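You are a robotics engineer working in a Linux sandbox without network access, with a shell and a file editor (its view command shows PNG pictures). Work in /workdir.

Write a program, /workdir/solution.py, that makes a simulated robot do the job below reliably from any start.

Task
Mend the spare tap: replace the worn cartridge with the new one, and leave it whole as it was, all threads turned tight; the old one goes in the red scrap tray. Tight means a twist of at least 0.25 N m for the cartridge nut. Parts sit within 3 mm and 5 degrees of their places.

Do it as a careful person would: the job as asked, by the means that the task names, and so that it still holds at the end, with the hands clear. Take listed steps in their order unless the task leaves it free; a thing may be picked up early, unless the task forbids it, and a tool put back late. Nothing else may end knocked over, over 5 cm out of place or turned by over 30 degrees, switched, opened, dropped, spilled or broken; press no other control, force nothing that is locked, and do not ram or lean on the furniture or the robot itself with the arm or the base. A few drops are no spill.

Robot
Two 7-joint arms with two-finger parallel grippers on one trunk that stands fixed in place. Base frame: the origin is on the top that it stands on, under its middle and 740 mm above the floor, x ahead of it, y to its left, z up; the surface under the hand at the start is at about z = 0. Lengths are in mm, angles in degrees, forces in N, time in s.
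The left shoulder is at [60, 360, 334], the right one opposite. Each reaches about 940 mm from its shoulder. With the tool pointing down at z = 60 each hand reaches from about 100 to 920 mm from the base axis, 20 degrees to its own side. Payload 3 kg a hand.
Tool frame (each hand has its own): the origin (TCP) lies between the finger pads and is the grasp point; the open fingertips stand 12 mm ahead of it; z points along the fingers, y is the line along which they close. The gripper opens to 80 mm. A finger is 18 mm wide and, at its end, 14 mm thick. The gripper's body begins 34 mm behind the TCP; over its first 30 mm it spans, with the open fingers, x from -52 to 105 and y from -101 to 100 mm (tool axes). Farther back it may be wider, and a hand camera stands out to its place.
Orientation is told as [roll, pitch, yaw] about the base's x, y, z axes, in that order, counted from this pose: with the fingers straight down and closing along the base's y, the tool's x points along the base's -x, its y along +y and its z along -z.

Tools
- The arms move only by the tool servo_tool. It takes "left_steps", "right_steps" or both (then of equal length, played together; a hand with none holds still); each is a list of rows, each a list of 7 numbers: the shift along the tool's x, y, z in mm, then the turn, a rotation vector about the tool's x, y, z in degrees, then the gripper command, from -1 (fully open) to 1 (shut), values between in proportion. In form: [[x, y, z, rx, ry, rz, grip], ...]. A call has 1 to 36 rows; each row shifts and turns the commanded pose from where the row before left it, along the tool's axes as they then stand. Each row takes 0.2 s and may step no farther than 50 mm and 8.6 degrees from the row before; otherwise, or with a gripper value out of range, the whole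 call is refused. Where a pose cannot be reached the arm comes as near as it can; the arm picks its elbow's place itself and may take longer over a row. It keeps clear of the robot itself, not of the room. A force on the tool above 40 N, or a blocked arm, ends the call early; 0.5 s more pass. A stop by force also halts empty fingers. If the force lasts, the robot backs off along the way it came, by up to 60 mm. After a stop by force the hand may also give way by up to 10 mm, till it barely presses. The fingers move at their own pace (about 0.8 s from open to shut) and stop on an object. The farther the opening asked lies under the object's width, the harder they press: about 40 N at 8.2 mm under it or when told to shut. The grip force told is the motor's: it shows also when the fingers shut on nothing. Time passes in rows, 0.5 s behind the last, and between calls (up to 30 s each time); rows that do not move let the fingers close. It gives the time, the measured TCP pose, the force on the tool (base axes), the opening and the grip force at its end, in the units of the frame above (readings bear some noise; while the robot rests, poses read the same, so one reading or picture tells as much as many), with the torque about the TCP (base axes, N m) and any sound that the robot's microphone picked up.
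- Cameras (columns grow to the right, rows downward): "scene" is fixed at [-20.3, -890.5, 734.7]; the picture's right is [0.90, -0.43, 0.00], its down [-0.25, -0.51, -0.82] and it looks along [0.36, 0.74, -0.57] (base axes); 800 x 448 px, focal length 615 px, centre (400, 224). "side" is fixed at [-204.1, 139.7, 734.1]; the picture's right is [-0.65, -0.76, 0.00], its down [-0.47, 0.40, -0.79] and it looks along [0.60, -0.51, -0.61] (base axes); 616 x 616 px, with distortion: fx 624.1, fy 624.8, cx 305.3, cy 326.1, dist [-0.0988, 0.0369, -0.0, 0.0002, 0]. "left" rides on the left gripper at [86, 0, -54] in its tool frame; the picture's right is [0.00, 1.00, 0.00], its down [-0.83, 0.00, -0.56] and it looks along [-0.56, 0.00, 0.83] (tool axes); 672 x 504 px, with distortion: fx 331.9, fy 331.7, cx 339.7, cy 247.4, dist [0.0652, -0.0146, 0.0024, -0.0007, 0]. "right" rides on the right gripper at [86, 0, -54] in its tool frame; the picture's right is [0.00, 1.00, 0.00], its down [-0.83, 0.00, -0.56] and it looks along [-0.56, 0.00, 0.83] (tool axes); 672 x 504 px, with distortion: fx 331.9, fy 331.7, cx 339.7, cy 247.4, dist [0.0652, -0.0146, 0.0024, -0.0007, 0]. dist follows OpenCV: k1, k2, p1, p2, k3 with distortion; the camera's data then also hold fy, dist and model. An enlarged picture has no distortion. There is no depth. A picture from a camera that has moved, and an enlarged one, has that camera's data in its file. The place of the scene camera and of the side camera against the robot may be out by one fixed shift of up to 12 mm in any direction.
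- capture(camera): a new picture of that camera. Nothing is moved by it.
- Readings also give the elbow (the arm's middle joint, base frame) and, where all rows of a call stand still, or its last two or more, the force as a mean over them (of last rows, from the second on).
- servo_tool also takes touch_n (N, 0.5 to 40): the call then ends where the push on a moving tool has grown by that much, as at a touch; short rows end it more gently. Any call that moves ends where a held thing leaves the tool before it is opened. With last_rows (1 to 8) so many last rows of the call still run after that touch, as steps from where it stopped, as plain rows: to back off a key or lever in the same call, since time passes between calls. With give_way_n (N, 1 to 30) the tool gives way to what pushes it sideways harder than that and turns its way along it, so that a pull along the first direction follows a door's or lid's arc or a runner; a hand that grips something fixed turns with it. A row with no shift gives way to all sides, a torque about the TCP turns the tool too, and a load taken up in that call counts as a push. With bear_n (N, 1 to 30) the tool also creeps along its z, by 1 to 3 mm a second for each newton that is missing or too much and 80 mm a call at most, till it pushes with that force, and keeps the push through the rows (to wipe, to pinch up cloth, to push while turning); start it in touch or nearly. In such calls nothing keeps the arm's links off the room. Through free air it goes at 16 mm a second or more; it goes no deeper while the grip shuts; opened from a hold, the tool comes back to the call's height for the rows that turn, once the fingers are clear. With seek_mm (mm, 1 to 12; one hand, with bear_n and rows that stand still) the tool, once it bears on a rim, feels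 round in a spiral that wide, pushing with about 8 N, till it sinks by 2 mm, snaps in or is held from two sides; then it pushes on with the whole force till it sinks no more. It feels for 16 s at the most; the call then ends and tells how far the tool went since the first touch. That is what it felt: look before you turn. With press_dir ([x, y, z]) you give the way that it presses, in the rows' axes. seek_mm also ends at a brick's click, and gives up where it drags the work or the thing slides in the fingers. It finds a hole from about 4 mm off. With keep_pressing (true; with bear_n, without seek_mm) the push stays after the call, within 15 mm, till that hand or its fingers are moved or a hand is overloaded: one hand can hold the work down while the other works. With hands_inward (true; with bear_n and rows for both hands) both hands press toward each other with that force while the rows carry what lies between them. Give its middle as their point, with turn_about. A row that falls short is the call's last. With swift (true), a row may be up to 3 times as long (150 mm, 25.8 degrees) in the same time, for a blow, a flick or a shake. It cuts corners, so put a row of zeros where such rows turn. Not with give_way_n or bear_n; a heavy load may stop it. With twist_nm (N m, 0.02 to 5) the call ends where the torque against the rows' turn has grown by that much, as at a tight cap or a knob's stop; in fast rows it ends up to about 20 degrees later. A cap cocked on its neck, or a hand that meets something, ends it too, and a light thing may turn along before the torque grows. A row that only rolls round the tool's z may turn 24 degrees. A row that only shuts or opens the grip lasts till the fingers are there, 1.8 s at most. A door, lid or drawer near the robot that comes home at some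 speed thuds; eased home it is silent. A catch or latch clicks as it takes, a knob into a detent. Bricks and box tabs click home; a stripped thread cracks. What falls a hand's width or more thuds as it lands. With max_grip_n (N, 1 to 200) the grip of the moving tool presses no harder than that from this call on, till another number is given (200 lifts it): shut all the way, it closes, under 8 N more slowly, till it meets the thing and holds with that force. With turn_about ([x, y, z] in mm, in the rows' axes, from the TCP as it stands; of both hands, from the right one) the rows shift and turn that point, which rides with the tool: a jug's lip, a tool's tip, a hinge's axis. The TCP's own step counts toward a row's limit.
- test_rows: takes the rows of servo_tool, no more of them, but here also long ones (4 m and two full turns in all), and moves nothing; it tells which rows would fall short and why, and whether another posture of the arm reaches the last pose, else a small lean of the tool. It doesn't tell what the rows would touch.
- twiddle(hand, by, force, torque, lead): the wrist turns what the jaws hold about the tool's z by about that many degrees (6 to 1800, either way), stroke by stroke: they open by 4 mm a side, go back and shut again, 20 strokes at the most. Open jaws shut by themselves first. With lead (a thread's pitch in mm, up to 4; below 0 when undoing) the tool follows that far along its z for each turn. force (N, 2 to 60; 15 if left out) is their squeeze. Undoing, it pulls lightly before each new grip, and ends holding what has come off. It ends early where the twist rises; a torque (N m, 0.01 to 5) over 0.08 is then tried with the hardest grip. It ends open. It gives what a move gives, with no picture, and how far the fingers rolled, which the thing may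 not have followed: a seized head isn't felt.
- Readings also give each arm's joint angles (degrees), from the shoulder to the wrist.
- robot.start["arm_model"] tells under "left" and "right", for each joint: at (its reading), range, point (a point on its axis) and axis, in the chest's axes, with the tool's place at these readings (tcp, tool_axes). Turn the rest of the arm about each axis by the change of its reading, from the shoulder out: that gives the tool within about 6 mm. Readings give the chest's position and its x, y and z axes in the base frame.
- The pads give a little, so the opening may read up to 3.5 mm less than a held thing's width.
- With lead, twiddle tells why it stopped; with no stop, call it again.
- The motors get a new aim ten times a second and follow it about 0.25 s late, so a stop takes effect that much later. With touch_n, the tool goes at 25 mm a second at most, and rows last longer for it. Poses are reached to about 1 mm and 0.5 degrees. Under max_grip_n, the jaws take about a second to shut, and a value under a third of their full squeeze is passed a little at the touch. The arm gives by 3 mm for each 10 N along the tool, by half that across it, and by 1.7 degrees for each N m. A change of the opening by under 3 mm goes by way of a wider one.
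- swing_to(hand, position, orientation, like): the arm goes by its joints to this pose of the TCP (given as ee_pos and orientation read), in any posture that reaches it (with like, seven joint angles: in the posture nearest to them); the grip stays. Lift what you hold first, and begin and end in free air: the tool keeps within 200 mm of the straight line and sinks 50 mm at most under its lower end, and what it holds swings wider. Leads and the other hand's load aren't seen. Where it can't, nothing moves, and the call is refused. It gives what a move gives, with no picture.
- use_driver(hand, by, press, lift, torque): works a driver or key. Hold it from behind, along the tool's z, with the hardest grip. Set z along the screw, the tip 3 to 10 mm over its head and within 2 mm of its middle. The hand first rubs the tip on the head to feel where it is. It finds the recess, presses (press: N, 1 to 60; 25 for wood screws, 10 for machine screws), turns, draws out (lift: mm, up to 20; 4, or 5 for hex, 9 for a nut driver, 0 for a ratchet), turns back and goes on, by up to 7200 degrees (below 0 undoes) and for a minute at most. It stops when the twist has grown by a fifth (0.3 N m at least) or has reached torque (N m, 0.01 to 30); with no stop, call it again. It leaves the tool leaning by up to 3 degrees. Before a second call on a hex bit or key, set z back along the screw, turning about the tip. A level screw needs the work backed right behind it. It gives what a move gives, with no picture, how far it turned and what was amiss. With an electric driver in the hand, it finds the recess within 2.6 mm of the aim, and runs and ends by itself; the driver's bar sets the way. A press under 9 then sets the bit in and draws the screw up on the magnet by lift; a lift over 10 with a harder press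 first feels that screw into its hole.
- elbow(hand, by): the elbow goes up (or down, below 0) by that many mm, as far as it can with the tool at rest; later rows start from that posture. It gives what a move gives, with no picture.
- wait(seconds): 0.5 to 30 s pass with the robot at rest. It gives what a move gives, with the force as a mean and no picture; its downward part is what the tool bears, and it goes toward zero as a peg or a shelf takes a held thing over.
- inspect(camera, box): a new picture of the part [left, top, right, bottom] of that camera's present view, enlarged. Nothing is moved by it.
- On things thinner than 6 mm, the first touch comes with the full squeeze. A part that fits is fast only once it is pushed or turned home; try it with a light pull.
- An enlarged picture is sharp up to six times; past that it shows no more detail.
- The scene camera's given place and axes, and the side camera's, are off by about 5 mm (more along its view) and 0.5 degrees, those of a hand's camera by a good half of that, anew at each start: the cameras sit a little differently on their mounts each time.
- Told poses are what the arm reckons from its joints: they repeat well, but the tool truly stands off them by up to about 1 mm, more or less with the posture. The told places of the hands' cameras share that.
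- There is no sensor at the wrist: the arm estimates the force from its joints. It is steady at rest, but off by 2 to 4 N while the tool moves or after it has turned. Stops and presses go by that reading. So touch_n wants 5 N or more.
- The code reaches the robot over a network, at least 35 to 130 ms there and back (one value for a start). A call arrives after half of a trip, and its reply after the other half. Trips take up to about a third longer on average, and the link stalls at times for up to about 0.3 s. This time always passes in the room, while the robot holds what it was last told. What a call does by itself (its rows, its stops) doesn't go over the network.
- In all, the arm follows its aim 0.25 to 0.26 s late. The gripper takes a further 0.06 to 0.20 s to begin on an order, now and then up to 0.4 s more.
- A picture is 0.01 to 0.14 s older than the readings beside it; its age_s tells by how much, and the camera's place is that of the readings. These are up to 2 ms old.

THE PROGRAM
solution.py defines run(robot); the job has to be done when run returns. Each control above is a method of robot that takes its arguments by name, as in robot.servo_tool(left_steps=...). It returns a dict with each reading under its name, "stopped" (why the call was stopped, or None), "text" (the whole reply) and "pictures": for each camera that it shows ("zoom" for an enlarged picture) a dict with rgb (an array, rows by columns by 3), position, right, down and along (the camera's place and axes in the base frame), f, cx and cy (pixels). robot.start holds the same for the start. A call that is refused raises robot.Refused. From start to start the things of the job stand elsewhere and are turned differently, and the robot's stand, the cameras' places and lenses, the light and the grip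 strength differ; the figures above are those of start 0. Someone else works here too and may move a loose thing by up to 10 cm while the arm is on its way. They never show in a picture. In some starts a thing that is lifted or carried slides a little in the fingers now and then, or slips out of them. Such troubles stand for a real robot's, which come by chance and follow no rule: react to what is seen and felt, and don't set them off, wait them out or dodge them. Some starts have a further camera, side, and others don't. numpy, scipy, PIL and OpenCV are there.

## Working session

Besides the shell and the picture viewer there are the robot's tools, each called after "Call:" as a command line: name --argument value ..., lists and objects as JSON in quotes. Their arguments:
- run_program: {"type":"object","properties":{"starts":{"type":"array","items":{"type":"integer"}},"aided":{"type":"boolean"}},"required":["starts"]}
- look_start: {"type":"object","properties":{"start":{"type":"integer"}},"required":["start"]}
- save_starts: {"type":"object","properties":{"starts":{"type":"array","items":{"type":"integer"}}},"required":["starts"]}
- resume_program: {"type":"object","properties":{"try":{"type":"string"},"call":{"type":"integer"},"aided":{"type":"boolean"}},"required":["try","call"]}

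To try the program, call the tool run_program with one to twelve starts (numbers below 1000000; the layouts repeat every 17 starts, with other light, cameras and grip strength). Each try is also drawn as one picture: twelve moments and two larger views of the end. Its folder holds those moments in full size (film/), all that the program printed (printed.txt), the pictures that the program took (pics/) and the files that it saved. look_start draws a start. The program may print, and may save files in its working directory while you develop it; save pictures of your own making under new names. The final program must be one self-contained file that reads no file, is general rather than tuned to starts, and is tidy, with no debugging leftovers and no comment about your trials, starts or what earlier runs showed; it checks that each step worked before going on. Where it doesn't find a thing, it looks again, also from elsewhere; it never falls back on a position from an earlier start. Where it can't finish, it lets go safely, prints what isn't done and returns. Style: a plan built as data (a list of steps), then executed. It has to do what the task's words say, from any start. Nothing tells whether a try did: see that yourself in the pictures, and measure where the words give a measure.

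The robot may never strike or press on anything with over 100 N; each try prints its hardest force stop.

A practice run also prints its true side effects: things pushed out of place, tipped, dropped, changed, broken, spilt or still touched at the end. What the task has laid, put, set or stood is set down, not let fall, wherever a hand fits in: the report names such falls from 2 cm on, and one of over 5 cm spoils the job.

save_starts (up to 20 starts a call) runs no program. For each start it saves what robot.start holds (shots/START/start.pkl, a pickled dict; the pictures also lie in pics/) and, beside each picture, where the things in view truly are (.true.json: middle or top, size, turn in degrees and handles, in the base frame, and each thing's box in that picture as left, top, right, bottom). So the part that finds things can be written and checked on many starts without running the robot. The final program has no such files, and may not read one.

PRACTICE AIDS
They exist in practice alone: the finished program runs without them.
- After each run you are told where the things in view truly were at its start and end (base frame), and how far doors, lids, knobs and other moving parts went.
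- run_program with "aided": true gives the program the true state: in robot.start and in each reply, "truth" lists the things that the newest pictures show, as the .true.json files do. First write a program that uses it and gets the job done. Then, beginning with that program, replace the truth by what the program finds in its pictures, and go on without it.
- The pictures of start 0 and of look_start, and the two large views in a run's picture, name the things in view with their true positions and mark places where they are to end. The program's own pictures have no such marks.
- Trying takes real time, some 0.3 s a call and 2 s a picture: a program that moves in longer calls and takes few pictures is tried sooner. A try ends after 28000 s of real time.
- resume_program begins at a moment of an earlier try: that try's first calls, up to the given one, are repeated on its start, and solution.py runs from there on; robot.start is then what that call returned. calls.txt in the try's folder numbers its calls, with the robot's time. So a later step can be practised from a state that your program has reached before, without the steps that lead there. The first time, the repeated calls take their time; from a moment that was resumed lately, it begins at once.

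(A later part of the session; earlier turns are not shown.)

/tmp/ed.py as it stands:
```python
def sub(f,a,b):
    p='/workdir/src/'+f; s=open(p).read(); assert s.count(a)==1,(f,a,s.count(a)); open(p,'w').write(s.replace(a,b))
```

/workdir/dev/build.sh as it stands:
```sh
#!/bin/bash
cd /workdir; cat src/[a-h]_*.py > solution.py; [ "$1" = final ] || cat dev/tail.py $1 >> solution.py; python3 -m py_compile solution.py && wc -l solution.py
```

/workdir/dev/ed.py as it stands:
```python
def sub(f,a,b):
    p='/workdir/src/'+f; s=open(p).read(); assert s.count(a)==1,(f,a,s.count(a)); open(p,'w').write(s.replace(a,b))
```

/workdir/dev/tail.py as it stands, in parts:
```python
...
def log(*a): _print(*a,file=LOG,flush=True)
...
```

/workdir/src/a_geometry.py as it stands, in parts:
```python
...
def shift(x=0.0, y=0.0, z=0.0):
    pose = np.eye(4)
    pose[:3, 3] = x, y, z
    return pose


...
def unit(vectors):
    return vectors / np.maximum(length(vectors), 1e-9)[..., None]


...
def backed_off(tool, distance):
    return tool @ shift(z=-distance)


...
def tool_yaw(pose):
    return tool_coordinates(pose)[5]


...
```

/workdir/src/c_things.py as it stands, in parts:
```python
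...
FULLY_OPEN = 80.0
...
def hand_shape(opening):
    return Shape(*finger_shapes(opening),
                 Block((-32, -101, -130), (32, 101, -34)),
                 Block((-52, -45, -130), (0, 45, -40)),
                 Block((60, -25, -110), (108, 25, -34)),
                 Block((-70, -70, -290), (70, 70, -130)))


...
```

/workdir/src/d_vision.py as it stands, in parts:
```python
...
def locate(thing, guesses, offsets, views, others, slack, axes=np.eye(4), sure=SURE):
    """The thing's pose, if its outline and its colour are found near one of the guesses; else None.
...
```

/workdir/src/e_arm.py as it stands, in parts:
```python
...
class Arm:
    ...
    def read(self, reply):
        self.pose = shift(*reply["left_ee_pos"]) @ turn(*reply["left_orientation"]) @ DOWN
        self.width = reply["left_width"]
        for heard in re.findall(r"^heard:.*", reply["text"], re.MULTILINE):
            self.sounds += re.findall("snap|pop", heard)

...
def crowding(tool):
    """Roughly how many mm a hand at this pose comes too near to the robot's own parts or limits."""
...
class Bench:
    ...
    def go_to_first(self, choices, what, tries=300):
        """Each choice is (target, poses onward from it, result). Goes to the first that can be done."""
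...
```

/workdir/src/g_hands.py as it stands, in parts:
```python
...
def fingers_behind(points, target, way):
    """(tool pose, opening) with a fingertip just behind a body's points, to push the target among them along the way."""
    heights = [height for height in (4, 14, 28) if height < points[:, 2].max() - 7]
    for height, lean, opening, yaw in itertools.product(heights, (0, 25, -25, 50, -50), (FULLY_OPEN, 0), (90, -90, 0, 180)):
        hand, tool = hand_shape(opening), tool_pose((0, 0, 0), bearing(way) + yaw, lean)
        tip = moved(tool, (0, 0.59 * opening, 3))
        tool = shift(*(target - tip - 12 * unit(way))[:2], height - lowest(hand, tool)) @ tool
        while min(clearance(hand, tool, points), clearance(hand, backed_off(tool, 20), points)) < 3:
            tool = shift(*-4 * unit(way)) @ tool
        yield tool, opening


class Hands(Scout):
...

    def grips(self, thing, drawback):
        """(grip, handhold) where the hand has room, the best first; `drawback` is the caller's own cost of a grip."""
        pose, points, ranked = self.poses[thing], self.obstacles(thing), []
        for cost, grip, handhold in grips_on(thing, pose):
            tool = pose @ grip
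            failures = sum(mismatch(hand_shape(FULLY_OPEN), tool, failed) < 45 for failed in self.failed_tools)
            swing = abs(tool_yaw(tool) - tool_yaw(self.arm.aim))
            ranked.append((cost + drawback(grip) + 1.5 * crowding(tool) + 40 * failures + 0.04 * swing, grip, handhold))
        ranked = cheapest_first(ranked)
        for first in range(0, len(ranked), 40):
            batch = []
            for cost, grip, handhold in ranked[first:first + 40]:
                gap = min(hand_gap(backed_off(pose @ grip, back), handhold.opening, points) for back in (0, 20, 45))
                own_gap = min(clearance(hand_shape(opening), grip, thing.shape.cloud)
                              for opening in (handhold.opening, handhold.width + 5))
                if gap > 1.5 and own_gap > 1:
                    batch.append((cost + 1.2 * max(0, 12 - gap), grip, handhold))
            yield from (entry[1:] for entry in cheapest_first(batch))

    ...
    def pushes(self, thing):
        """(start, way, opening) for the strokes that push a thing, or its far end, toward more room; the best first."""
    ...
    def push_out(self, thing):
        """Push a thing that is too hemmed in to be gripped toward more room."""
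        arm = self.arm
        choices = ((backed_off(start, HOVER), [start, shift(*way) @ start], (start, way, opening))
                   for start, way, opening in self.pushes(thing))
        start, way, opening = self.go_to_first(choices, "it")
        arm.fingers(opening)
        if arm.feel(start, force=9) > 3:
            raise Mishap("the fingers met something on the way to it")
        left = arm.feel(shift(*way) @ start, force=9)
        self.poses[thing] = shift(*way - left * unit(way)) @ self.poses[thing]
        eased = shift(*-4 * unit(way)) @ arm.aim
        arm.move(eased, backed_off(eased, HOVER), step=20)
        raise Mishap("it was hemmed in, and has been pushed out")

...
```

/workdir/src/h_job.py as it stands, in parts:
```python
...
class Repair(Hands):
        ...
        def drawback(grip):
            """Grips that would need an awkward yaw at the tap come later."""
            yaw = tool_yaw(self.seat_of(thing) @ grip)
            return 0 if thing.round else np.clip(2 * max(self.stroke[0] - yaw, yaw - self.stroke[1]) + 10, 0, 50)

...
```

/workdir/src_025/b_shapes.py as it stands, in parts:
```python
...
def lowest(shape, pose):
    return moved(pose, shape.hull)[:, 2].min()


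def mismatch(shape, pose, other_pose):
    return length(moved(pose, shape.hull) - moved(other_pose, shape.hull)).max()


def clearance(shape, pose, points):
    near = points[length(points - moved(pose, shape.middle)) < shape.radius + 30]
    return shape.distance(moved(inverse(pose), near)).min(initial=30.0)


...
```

```bash
cd /workdir; cat > dev/ev.sh <<'E'
#!/bin/bash
# events of a run
for r in "$@"; do echo "=== $r"; grep -v "^      [.?]" /workdir/runs/$r/log.txt | grep -v "picture\|still\|tray \[\|locate.*OK\|  seat\|^[a-z]\|calibrate" | grep -v "hold.*tilt [0-4]\.[0-9]$" | sed 's/; the commanded.*//; s/\.[0-9]\([],]\)/\1/g' | cut -c1-${W:-100} | uniq -c | sed 's/^ *1 //' | tail -n +2 | head -${N:-60}; done
E
chmod +x dev/ev.sh; N=45 dev/ev.sh 027_start13 027_start5; dev/ev.sh 027_start16 027_start10
```

```text
=== 027_start13
  lever: TEST DROP at [ 275. -340.  157.]
   locate lever NO [227, -324, 17] yaw 155.8 tilt 21.1 share 0.46 ev 9 7.7s
   places lever [[216, -328, 20]]
    found lever [225, -334, 19] yaw -164.5 tilt 90.0
  lever: the arm finds no way to it
    found lever [225, -334, 23] yaw -164.9 tilt 90.0
  lever: the arm finds no way to it
    found lever [225, -334, 19] yaw -164.8 tilt 90.0
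  lever: the arm finds no way to it
    found lever [225, -334, 19] yaw -164.8 tilt 90.0
  lever: the arm finds no way to it
    found lever [225, -334, 19] yaw -164.9 tilt 90.0
  lever: the arm finds no way to it
    found lever [225, -334, 19] yaw -164.8 tilt 90.0
  lever: the arm finds no way to it
    found lever [225, -334, 19] yaw -164.8 tilt 90.0
  lever: the arm finds no way to it
    found lever [225, -334, 19] yaw -164.8 tilt 90.0
  lever: the arm finds no way to it
    found lever [225, -334, 19] yaw -164.7 tilt 90.0
  lever: the arm finds no way to it
    found lever [225, -334, 19] yaw -164.8 tilt 90.0
  lever: the arm finds no way to it
    found lever [225, -334, 19] yaw -164.8 tilt 90.0
  lever: the arm finds no way to it
    found lever [225, -334, 19] yaw -164.9 tilt 90.0
  lever: the arm finds no way to it
    found lever [225, -334, 19] yaw -164.8 tilt 90.0
  lever: the arm finds no way to it
    found lever [225, -334, 19] yaw -164.9 tilt 90.0
  lever: the arm finds no way to it
    found lever [225, -334, 19] yaw -164.7 tilt 90.0
  lever: the arm finds no way to it
Stopped: the lever could not be put in its place. Not done: pull the lever off; pull the dome off; u
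=== 027_start5
  lever: TEST DROP at [ 394. -120.  157.]
   locate lever NO [380, -198, 16] yaw -120.9 tilt 84.1 share 0.29 ev -97 7.9s
   places lever [[478, -13, 20], [648, -87, 20]]
    found lever [483, -2, 25] yaw 7.0 tilt 180.0
  lever: it was hemmed in, and has been pushed out
   locate lever NO [496, -55, 27] yaw -93.2 tilt 84.1 share 0.59 ev 154 6.9s
   places lever [[479, -13, 20]]
    found lever [483, -2, 25] yaw 6.3 tilt 180.0
  lever: it was hemmed in, and has been pushed out
   locate lever NO [535, -36, 31] yaw -90.5 tilt 92.8 share 0.57 ev 124 7.1s
   places lever [[479, -12, 20], [649, -88, 20]]
    found lever [483, -2, 25] yaw 6.2 tilt 180.0
  lever: it was hemmed in, and has been pushed out
   locate lever NO [496, -54, 29] yaw -93.3 tilt 83.6 share 0.59 ev 140 8.8s
   places lever [[478, -12, 20], [648, -82, 20]]
    found lever [483, -2, 25] yaw 6.1 tilt 180.0
  lever: it was hemmed in, and has been pushed out
   locate lever NO [496, -54, 28] yaw -93.3 tilt 84.3 share 0.60 ev 156 10.4s
   places lever [[479, -13, 20]]
    found lever [483, -2, 25] yaw 6.1 tilt 180.0
  lever: it was hemmed in, and has been pushed out
   locate lever NO [537, -35, 33] yaw -92.9 tilt 95.8 share 0.55 ev 115 11.0s
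   places lever [[479, -12, 20], [649, -84, 20]]
    found lever [483, -2, 25] yaw 6.1 tilt 180.0
  lever: it was hemmed in, and has been pushed out
   locate lever NO [496, -53, 28] yaw -93.2 tilt 83.3 share 0.61 ev 164 11.3s
   places lever [[479, -13, 20]]
    found lever [483, -2, 25] yaw 6.2 tilt 180.0
  lever: it was hemmed in, and has been pushed out
   locate lever NO [535, -36, 32] yaw -91.0 tilt 93.4 share 0.58 ev 140 11.1s
   places lever [[478, -12, 20]]
    found lever [483, -2, 25] yaw 6.2 tilt 180.0
  lever: it was hemmed in, and has been pushed out
   locate lever NO [496, -58, 28] yaw -93.0 tilt 84.6 share 0.58 ev 134 10.9s
   places lever [[479, -13, 20], [649, -87, 20]]
    found lever [483, -2, 25] yaw 6.1 tilt 180.0
  lever: it was hemmed in, and has been pushed out
   locate lever NO [496, -54, 29] yaw -92.6 tilt 85.7 share 0.57 ev 124 10.3s
   places lever [[478, -12, 20]]
    found lever [483, -2, 25] yaw 6.4 tilt 180.0
  lever: it was hemmed in, and has been pushed out
   locate lever NO [535, -36, 31] yaw -90.7 tilt 91.7 share 0.56 ev 122 10.5s
   places lever [[479, -13, 20]]
    found lever [483, -2, 25] yaw 6.3 tilt 180.0
  lever: it was hemmed in, and has been pushed out
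=== 027_start16
  lever: TEST DROP at [ 166. -111.  142.]
  scrap tray: it is not seen in its place
    found lever [218, -178, 25] yaw -35.6 tilt 180.0
   hold lever [3, 0, -1] yaw -156.9 tilt 132.0
   locate lever NO [120, -99, 71] yaw 101.7 tilt 90.0 share 0.33 ev -25 0.3s
  lever: it is not where it was expected
    found lever [163, -144, 0] yaw 134.8 tilt 0.0
  dome: TEST DROP at [ 316. -331.  172.]
   locate dome NO [267, -303, 45] yaw 180.0 tilt 130.9 share 0.35 ev -69 4.6s
   places dome [[378, -454, 20], [374, -142, 20], [182, -164, 20], [284, -116, 20], [308, -46, 20]]
    found dome [380, -454, 44] yaw -180.0 tilt 180.0
   hold dome [-3, 0, 6] yaw -147.0 tilt 151.7
   hold dome [-2, 0, 6] yaw -147.0 tilt 151.7
   hold dome [28, 0, -13] yaw -57.0 tilt 67.9
  worn cartridge: TEST DROP at [336. -92. 147.]
    found worn cartridge [340, -71, 19] yaw -31.1 tilt 66.9
  worn cartridge: the fingers did not shut on it
    found worn cartridge [341, -87, 21] yaw 79.9 tilt 81.9
  worn cartridge: it was hemmed in, and has been pushed out
    found worn cartridge [341, -87, 21] yaw 79.5 tilt 81.3
  worn cartridge: it was hemmed in, and has been pushed out
    found worn cartridge [323, -99, 20] yaw 117.3 tilt 82.1
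  new cartridge: stopped in row 14 (left hand): the arm was blocked (arm near the robot's body)
    found new cartridge [85, -229, 0] yaw 148.2 tilt 0.0
   hold new cartridge [-25, 0, -45] yaw -127.7 tilt 30.0
    found new cartridge [86, -159, 0] yaw 118.1 tilt 0.0
   locate cartridge nut NO [348, -299, 0] yaw 169.6 tilt 0.0 share 0.24 ev -58 0.1s
  cartridge nut: it is not where it was expected
   locate cartridge nut NO [357, -264, 33] yaw 98.1 tilt 90.9 share 0.41 ev -25 6.2s
   places cartridge nut [[355, -248, 20]]
    found cartridge nut [352, -249, 0] yaw -0.0 tilt 0.0
   hold cartridge nut [7, -0, -24] yaw -0.3 tilt 15.1
The tap is mended.
=== 027_start10
  lever: TEST DROP at [ 455. -230.  142.]
  scrap tray: it is not seen in its place
   locate lever NO [493, -170, 27] yaw -90.0 tilt 86.2 share 0.44 ev -6 11.6s
   places lever [[398, -204, 20], [404, -136, 20], [260, -146, 20]]
    found lever [393, -193, 25] yaw 70.5 tilt 180.0
  lever: stopped in row 14 (left hand): the held thing left the tool
    found lever [362, -185, 19] yaw 68.2 tilt 90.0
  lever: it was hemmed in, and has been pushed out
    found lever [408, -227, 19] yaw 86.9 tilt 90.0
   hold lever [1, -10, -13] yaw -177.5 tilt 89.0
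   locate lever NO [129, -107, 19] yaw -74.6 tilt 90.0 share 0.50 ev 20 0.5s
  lever: it is not where it was expected
    found lever [126, -95, 18] yaw -72.9 tilt 90.9
  lever: the fingers met something on the way to it
    found lever [126, -95, 19] yaw -72.8 tilt 90.7
   hold lever [-4, 0, 4] yaw 82.6 tilt 59.0
   hold lever [-1, -0, 2] yaw 84.0 tilt 60.3
  worn cartridge: TEST DROP at [ 319. -144.  161.]
    found worn cartridge [331, -155, 19] yaw 51.7 tilt 68.3
   locate worn cartridge NO [317, -144, 45] yaw 167.1 tilt 0.6 share 0.67 ev 37 0.6s
   hold worn cartridge [43, 0, -29] yaw -148.9 tilt 56.0
  new cartridge: TEST DROP at [ 185. -154.  162.]
    found new cartridge [145, -167, 0] yaw -72.2 tilt 0.0
  lever: it stopped 14 mm short of its seat
The tap is mended.
```

```bash
cd /workdir; dev/ev.sh 027_start12 027_start1 020_start23; grep "? fails" runs/027_start13/log.txt | head -70 | sed 's/.*(row//' | cut -c1-130 | sed 's/short by.*degrees//' | sort | uniq -c | sort -rn | head -6; grep -v "? fails" runs/027_start10/log.txt | grep -B14 -A12 "14 mm short" | cut -c1-200; grep -v "? fails" runs/027_start16/log.txt | grep -B4 -A5 "^  new cartridge: stopped in row 14" | cut -c1-200
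```

```text
=== 027_start12
  lever: TEST DROP at [ 165. -120.  157.]
    found lever [213, -162, 25] yaw -74.3 tilt 180.0
   hold lever [3, -0, -3] yaw 109.4 tilt 128.8
   locate lever NO [333, -295, 42] yaw -67.5 tilt 90.0 share 0.29 ev -48 0.3s
  lever: it is not where it was expected
    found lever [278, -324, 25] yaw -53.5 tilt 180.0
   hold lever [-2, 0, -2] yaw 76.1 tilt 151.8
   locate lever NO [136, -119, 24] yaw -164.6 tilt 90.0 share 0.40 ev -16 0.4s
  lever: it is not where it was expected
    found lever [138, -121, 19] yaw -168.6 tilt 90.0
   hold lever [-3, 0, -0] yaw 94.2 tilt 64.0
  dome: TEST DROP at [ 166. -120.  172.]
   locate dome NO [193, -147, 31] yaw 0.0 tilt 91.3 share 0.38 ev -57 7.0s
   places dome [[29, -136, 20], [379, -148, 20], [365, 56, 20]]
    found dome [21, -131, 44] yaw -180.0 tilt 180.0
   hold dome [0, 0, 13] yaw 15.5 tilt 155.2
   hold dome [1, -0, 13] yaw 15.8 tilt 155.2
   hold dome [9, 0, -2] yaw 98.3 tilt 87.9
   locate dome NO [145, -92, 27] yaw 104.8 tilt 90.0 share 0.14 ev -42 0.1s
  dome: it is not where it was expected
   locate dome NO [93, -93, 30] yaw -148.2 tilt 52.0 share 0.29 ev -92 6.1s
   places dome [[36, -133, 20], [376, -149, 20]]
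    found dome [31, -128, 44] yaw -180.0 tilt 180.0
   hold dome [0, 0, 12] yaw 17.1 tilt 154.7
   hold dome [1, 0, 13] yaw 16.4 tilt 154.7
   hold dome [9, 0, -1] yaw 111.5 tilt 84.0
   locate dome NO [125, -84, 0] yaw 179.8 tilt 0.0 share 0.31 ev -29 0.1s
  dome: it is not where it was expected
    found dome [136, -84, 0] yaw -0.0 tilt 0.0
  new cartridge: TEST DROP at [234. -21. 161.]
    found new cartridge [253, -50, 0] yaw 122.0 tilt 0.0
The tap is mended.
=== 027_start1
  dome: TEST DROP at [176. -80. 172.]
   locate dome NO [218, -45, 17] yaw 163.6 tilt 30.9 share 0.40 ev -29 4.4s
   places dome [[208, -33, 20], [284, -213, 20]]
    found dome [212, -22, 44] yaw 180.0 tilt 180.0
   hold dome [1, -0, 8] yaw -104.3 tilt 164.1
   hold dome [30, 0, -6] yaw -87.3 tilt 79.8
  cartridge nut: the arm finds no way to it
    found cartridge nut [235, -200, 74] yaw -0.1 tilt 0.0
  cartridge nut: TEST DROP at [ 396. -271.  158.]
    found cartridge nut [419, -274, 0] yaw 119.9 tilt 0.0
  new cartridge: TEST DROP at [259. -52. 163.]
    found new cartridge [221, -48, 0] yaw 84.7 tilt 0.0
The tap is mended.
=== 020_start23
  worn cartridge: stopped in row 9 (left hand): the held thing left the tool
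    found worn cartridge [295, -63, 19] yaw -12.7 tilt 65.9
   locate worn cartridge NO [294, -63, 19] yaw -13.2 tilt 65.9 share 0.79 ev 102 0.5s
  worn cartridge: it is not where it was expected
   locate worn cartridge NO [318, -23, 64] yaw 115.5 tilt 152.7 share 0.42 ev -14 7.7s
   places worn cartridge [[311, -67, 20]]
    found worn cartridge [295, -63, 19] yaw -12.9 tilt 65.9
   locate worn cartridge NO [294, -64, 19] yaw -13.2 tilt 65.9 share 0.79 ev 103 0.4s
  worn cartridge: it is not where it was expected
   locate worn cartridge NO [318, -24, 64] yaw 145.4 tilt 153.0 share 0.40 ev -24 7.6s
   places worn cartridge [[311, -68, 20]]
    found worn cartridge [295, -64, 19] yaw -13.2 tilt 66.0
   locate worn cartridge NO [294, -64, 19] yaw -13.4 tilt 66.0 share 0.81 ev 107 0.5s
  worn cartridge: it is not where it was expected
   locate worn cartridge NO [318, -23, 63] yaw 114.5 tilt 152.1 share 0.42 ev -14 8.3s
   places worn cartridge [[310, -67, 20]]
    found worn cartridge [295, -63, 19] yaw -12.8 tilt 65.8
   locate worn cartridge NO [294, -63, 19] yaw -13.0 tilt 65.8 share 0.80 ev 105 0.5s
  worn cartridge: it is not where it was expected
   locate worn cartridge NO [336, -61, 51] yaw 50.5 tilt 130.4 share 0.39 ev -31 8.4s
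   places worn cartridge [[310, -67, 20]]
    found worn cartridge [295, -63, 20] yaw -13.0 tilt 65.9
   locate worn cartridge NO [294, -63, 20] yaw -13.3 tilt 65.9 share 0.80 ev 106 0.5s
  worn cartridge: it is not where it was expected
   locate worn cartridge NO [317, -23, 63] yaw -150.7 tilt 152.5 share 0.42 ev -16 8.9s
   places worn cartridge [[310, -69, 20]]
    found worn cartridge [295, -63, 20] yaw -13.1 tilt 65.9
   locate worn cartridge NO [295, -63, 20] yaw -13.3 tilt 65.9 share 0.80 ev 106 0.6s
  worn cartridge: it is not where it was expected
   locate worn cartridge NO [318, -23, 63] yaw -152.2 tilt 152.0 share 0.40 ev -23 8.6s
   places worn cartridge [[310, -66, 20]]
    found worn cartridge [295, -63, 19] yaw -12.8 tilt 65.8
   locate worn cartridge NO [294, -63, 19] yaw -13.0 tilt 65.8 share 0.81 ev 107 0.5s
  worn cartridge: it is not where it was expected
   locate worn cartridge NO [337, -59, 56] yaw 6.5 tilt 136.2 share 0.45 ev 6 8.4s
   places worn cartridge [[311, -69, 20]]
    found worn cartridge [295, -64, 19] yaw -13.3 tilt 66.0
   locate worn cartridge NO [294, -63, 19] yaw -13.4 tilt 66.0 share 0.79 ev 102 0.5s
  worn cartridge: it is not where it was expected
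   locate worn cartridge NO [317, -23, 63] yaw -151.2 tilt 151.7 share 0.40 ev -25 8.5s
   places worn cartridge [[310, -67, 20]]
    found worn cartridge [295, -63, 20] yaw -13.3 tilt 65.8
   locate worn cartridge NO [294, -63, 20] yaw -13.4 tilt 65.8 share 0.81 ev 106 0.5s
  worn cartridge: it is not where it was expected
   locate worn cartridge NO [336, -59, 55] yaw -24.9 tilt 134.5 share 0.43 ev -11 8.5s
   places worn cartridge [[310, -69, 20]]
    found worn cartridge [295, -63, 19] yaw -13.4 tilt 65.9
   locate worn cartridge NO [294, -63, 19] yaw -13.6 tilt 65.9 share 0.81 ev 107 0.5s
  worn cartridge: it is not where it was expected
   locate worn cartridge NO [318, -23, 63] yaw -150.6 tilt 153.0 share 0.41 ev -20 8.4s
   places worn cartridge [[310, -67, 20]]
    found worn cartridge [295, -63, 19] yaw -13.1 tilt 65.9
   locate worn cartridge NO [294, -64, 19] yaw -13.4 tilt 65.9 share 0.80 ev 104 0.6s
  worn cartridge: it is not where it was expected
   locate worn cartridge NO [317, -25, 64] yaw -147.3 tilt 153.6 share 0.42 ev -14 9.6s
   places worn cartridge [[311, -69, 20]]
    found worn cartridge [295, -63, 20] yaw -12.8 tilt 65.9
   locate worn cartridge NO [294, -63, 20] yaw -13.1 tilt 65.9 share 0.82 ev 112 0.6s
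  worn cartridge: it is not where it was expected
   locate worn cartridge NO [336, -59, 55] yaw -35.8 tilt 134.0 share 0.45 ev 3 9.4s
     20  2: the arm would meet the robot's body; ; no clear posture reaches th
      8  4: the arm would meet the other arm; ; no clear posture reaches the las
      8  4: the arm would meet the other arm; ; no clear posture reaches the la
      4  6: the arm would meet the other arm; ; no clear posture reaches t
      4  3: the arm would meet the other arm; ; no clear posture reaches t
      4  3: the arm would meet the other arm; ; no clear posture reaches
   locate lever OK [420.7, -217.3, 0.0] yaw -48.7 tilt 0.0 share 0.61 ev 67 0.6s
      . fingers grasp 1  [420.6, -217.4, 86.5] [0.1, 0.1, 100.5] lag [-0.2, 0.2, 0.4] F [-1.0, -2.0, 0.0] Tz -0.13 w 54.0 0.1 ['clock: 958.9']
      . move move 2  [420.6, -217.5, 66.5] [0.0, 0.1, 100.5] lag [-0.2, 0.1, -19.6] F [0.0, 0.0, 1.0] Tz 0.04 w 54.0 0.0 ['clock: 959.9']
      . feel grasp 13 {'touch_n': 9} [420.6, -217.2, 15.5] [0.1, 0.1, 100.5] lag [-0.1, 0.2, -50.6] F [-1.0, -1.0, 1.0] Tz -0.03 w 54.0 0.1 ['clock: 963.1']
      . fingers shut_on 1  [420.7, -217.2, 15.7] [0.0, 0.1, 100.5] lag [-0.0, 0.1, -0.3] F [-1.0, -1.0, -0.0] Tz -0.03 w 37.1 34.9 ['clock: 964.8']
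      . move move 4  [421.1, -217.4, 45.4] [0.1, 0.1, 100.5] lag [0.4, -0.1, 29.4] F [-0.0, -0.0, -5.0] Tz -0.07 w 37.1 35.1 ['clock: 966.2']
      . move move 15  [284.3, -299.6, 163.5] [-0.1, 0.1, 148.8] lag [-136.5, -82.2, 117.6] F [0.0, -1.0, -4.0] Tz -0.13 w 37.1 35.1 ['clock: 970.0']
   picture 94 hold lever [([313.0, -300.0, 160.0], -90.0, 0)]
   locate lever OK [284.5, -300.2, 148.3] yaw -0.3 tilt 1.3 share 0.74 ev 86 1.1s
   hold lever [0.5, 0.1, -15.7] yaw -149.3 tilt 0.1
   seat lever [-0.2, -0.5, 0.0] yaw 0.0 tilt 0.0 share 0.44 stroke [-275.  -55.]
      . move move 4  [284.6, -300.7, 144.1] [-0.1, 0.1, 149.3] lag [0.2, -1.1, -20.3] F [-0.0, -2.0, -1.0] Tz -0.19 w 37.1 35.5 ['clock: 973.0']
      . feel put_on_tap 7 {'touch_n': 10} [285.1, -300.4, 138.1] [-0.2, 0.0, 149.3] lag [0.3, -0.0, -6.5] F [-0.0, 2.0, -0.0] Tz -0.07 w 37.1 35.0 ['clock: 974.5', 'stopped in row 5 (left hand): the f
      . feel put_on_tap 5 {'touch_n': 10} [285.1, -300.2, 137.9] [-0.2, 0.0, 149.3] lag [0.3, 0.2, -0.2] F [0.0, 1.0, 0.0] Tz -0.02 w 37.1 35.1 ['clock: 975.7', 'stopped in row 3 (left hand): the forc
  lever: it stopped 14 mm short of its seat
      . recover persist 3  [285.1, -300.2, 137.9] [-0.2, 0.0, 149.3] lag [0.3, 0.2, 0.0] F [0.0, 1.0, -1.0] Tz -0.02 w 37.1 35.3 ['clock: 976.9']
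      . move move 4  [284.6, -300.0, 175.7] [-0.1, 0.1, 149.3] lag [-0.2, 0.4, 37.8] F [-1.0, -0.0, -3.0] Tz 0.04 w 37.1 35.3 ['clock: 978.3']
      . move move 3  [285.1, -300.2, 164.5] [-0.1, 0.1, 149.3] lag [0.4, -0.0, -10.9] F [0.0, 1.0, -3.0] Tz 0.22 w 37.1 35.2 ['clock: 979.7']
   picture 95 hold lever [([313.0, -300.0, 161.0], -90.0, 0)]
   locate lever OK [285.4, -300.4, 149.2] yaw 0.2 tilt 1.2 share 0.71 ev 79 1.0s
   hold lever [0.5, -0.3, -15.8] yaw -149.3 tilt 0.1
   seat lever [-0.1, -0.3, 0.0] yaw 0.0 tilt 0.0 share 0.46 stroke [-275.  -55.]
      . move move 4  [284.3, -299.8, 144.6] [-0.1, 0.0, 149.3] lag [-0.8, 0.2, -20.1] F [-2.0, -1.0, -4.0] Tz 0.22 w 37.1 35.1 ['clock: 982.5']
      . feel put_on_tap 7 {'touch_n': 10} [284.5, -299.7, 123.7] [-0.3, 0.2, 149.3] lag [0.2, 0.1, -21.0] F [2.0, 0.0, 0.0] Tz 0.14 w 37.1 35.2 ['clock: 984.7', 'heard: snap', 'stopped in row 7 (left 
      . feel put_on_tap 1 {'touch_n': 10} [284.5, -299.7, 123.7] [-0.2, 0.2, 149.3] lag [0.2, 0.1, -0.0] F [-1.0, 3.0, 5.0] Tz -0.01 w 37.1 34.9 ['clock: 985.5']
      . press_home put_on_tap 2  [284.5, -299.7, 123.7] [-0.2, 0.2, 149.3] lag [0.2, 0.1, 3.9] F [-2.0, 7.0, 13.0] Tz -0.02 w 37.1 35.1 ['clock: 986.5']
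      . press_home put_on_tap 1  [284.5, -299.7, 123.7] [-0.2, 0.2, 149.3] lag [0.2, 0.1, 7.9] F [0.0, 1.0, 2.0] Tz -0.01 w 37.1 34.9 ['clock: 987.4']
   still dome True 0.79
   still cartridge nut True 0.91
   still worn cartridge True 0.70
      . move move 16  [100.2, -201.2, 144.8] [0.3, -22.7, -73.0] lag [-151.5, 36.5, -217.1] F [0.0, -1.0, -0.0] Tz -0.41 w 80.0 0.1 ['clock: 910.9', "stopped in row 14 (left hand): the arm was blocked
  new cartridge: stopped in row 14 (left hand): the arm was blocked (arm near the robot's body); the commanded pose is now the measured one
      . recover persist 3  [100.4, -201.5, 145.3] [0.3, -22.6, -73.0] lag [0.2, -0.3, 0.5] F [0.0, -1.0, -0.0] Tz -0.36 w 80.0 0.0 ['clock: 912.1']
      . move move 5  [95.7, -187.3, 182.4] [0.2, -22.7, -73.0] lag [-4.5, 13.9, 37.6] F [-0.0, 1.0, -1.0] Tz -0.06 w 80.0 0.1 ['clock: 913.7']
      . fingers recover 1  [95.7, -187.3, 182.2] [0.3, -22.6, -73.0] lag [0.0, -0.0, -0.2] F [-0.0, 0.0, -1.0] Tz -0.12 w 80.0 0.0 ['clock: 914.5']
      . move move 15  [290.8, -237.4, 362.2] [-0.1, 27.9, -44.9] lag [195.1, -50.1, 179.8] F [-2.0, -0.0, 0.0] Tz -0.08 w 80.0 0.0 ['clock: 918.2']
   picture 76 bench [([86.0, -229.0, 33.0], 58.0, 0)]
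```

```bash
cd /workdir; python3 - <<'E'
exec(open('/workdir/dev/ed.py').read())
sub('g_hands.py','''        tool = shift(*(target - tip - 12 * unit(way))[:2], height - lowest(hand, tool)) @ tool
        while min(clearance(hand, tool, points), clearance(hand, backed_off(tool, 20), points)) < 3:
            tool = shift(*-4 * unit(way)) @ tool
        yield tool, opening
''','''        tool = shift(*(target - tip - 8 * unit(way))[:2], height - lowest(hand, tool)) @ tool
        if clearance(hand, tool, points) < -2:
            while min(clearance(hand, tool, points), clearance(hand, backed_off(tool, 20), points)) < 3:
                tool = shift(*-4 * unit(way)) @ tool
            yield tool, opening
''')
sub('g_hands.py','''            failures = sum(mismatch(hand_shape(FULLY_OPEN), tool, failed) < 45 for failed in self.failed_tools)
            swing = abs(tool_yaw(tool) - tool_yaw(self.arm.aim))
            ranked.append((cost + drawback(grip) + 1.5 * crowding(tool) + 40 * failures + 0.04 * swing, grip, handhold))
''','''            swing = abs(tool_yaw(tool) - tool_yaw(self.arm.aim))
            cost += drawback(grip) + 1.5 * crowding(tool) + 40 * self.failures_near(tool) + 0.04 * swing
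            ranked.append((cost, grip, handhold))
''')
sub('g_hands.py','''    def grips(self, thing''','''    def failures_near(self, tool):
        return sum(mismatch(hand_shape(FULLY_OPEN), tool, failed) < 45 for failed in self.failed_tools)

    def grips(self, thing''')
sub('g_hands.py','''for start, way, opening in self.pushes(thing))
        start, way, opening = self.go_to_first(choices, "it")
''','''for start, way, opening in self.pushes(thing) if not self.failures_near(start))
        start, way, opening = self.go_to_first(choices, "it")
        self.failed_tools.append(start)
''')
E
dev/build.sh
```

```text
1742 solution.py
```

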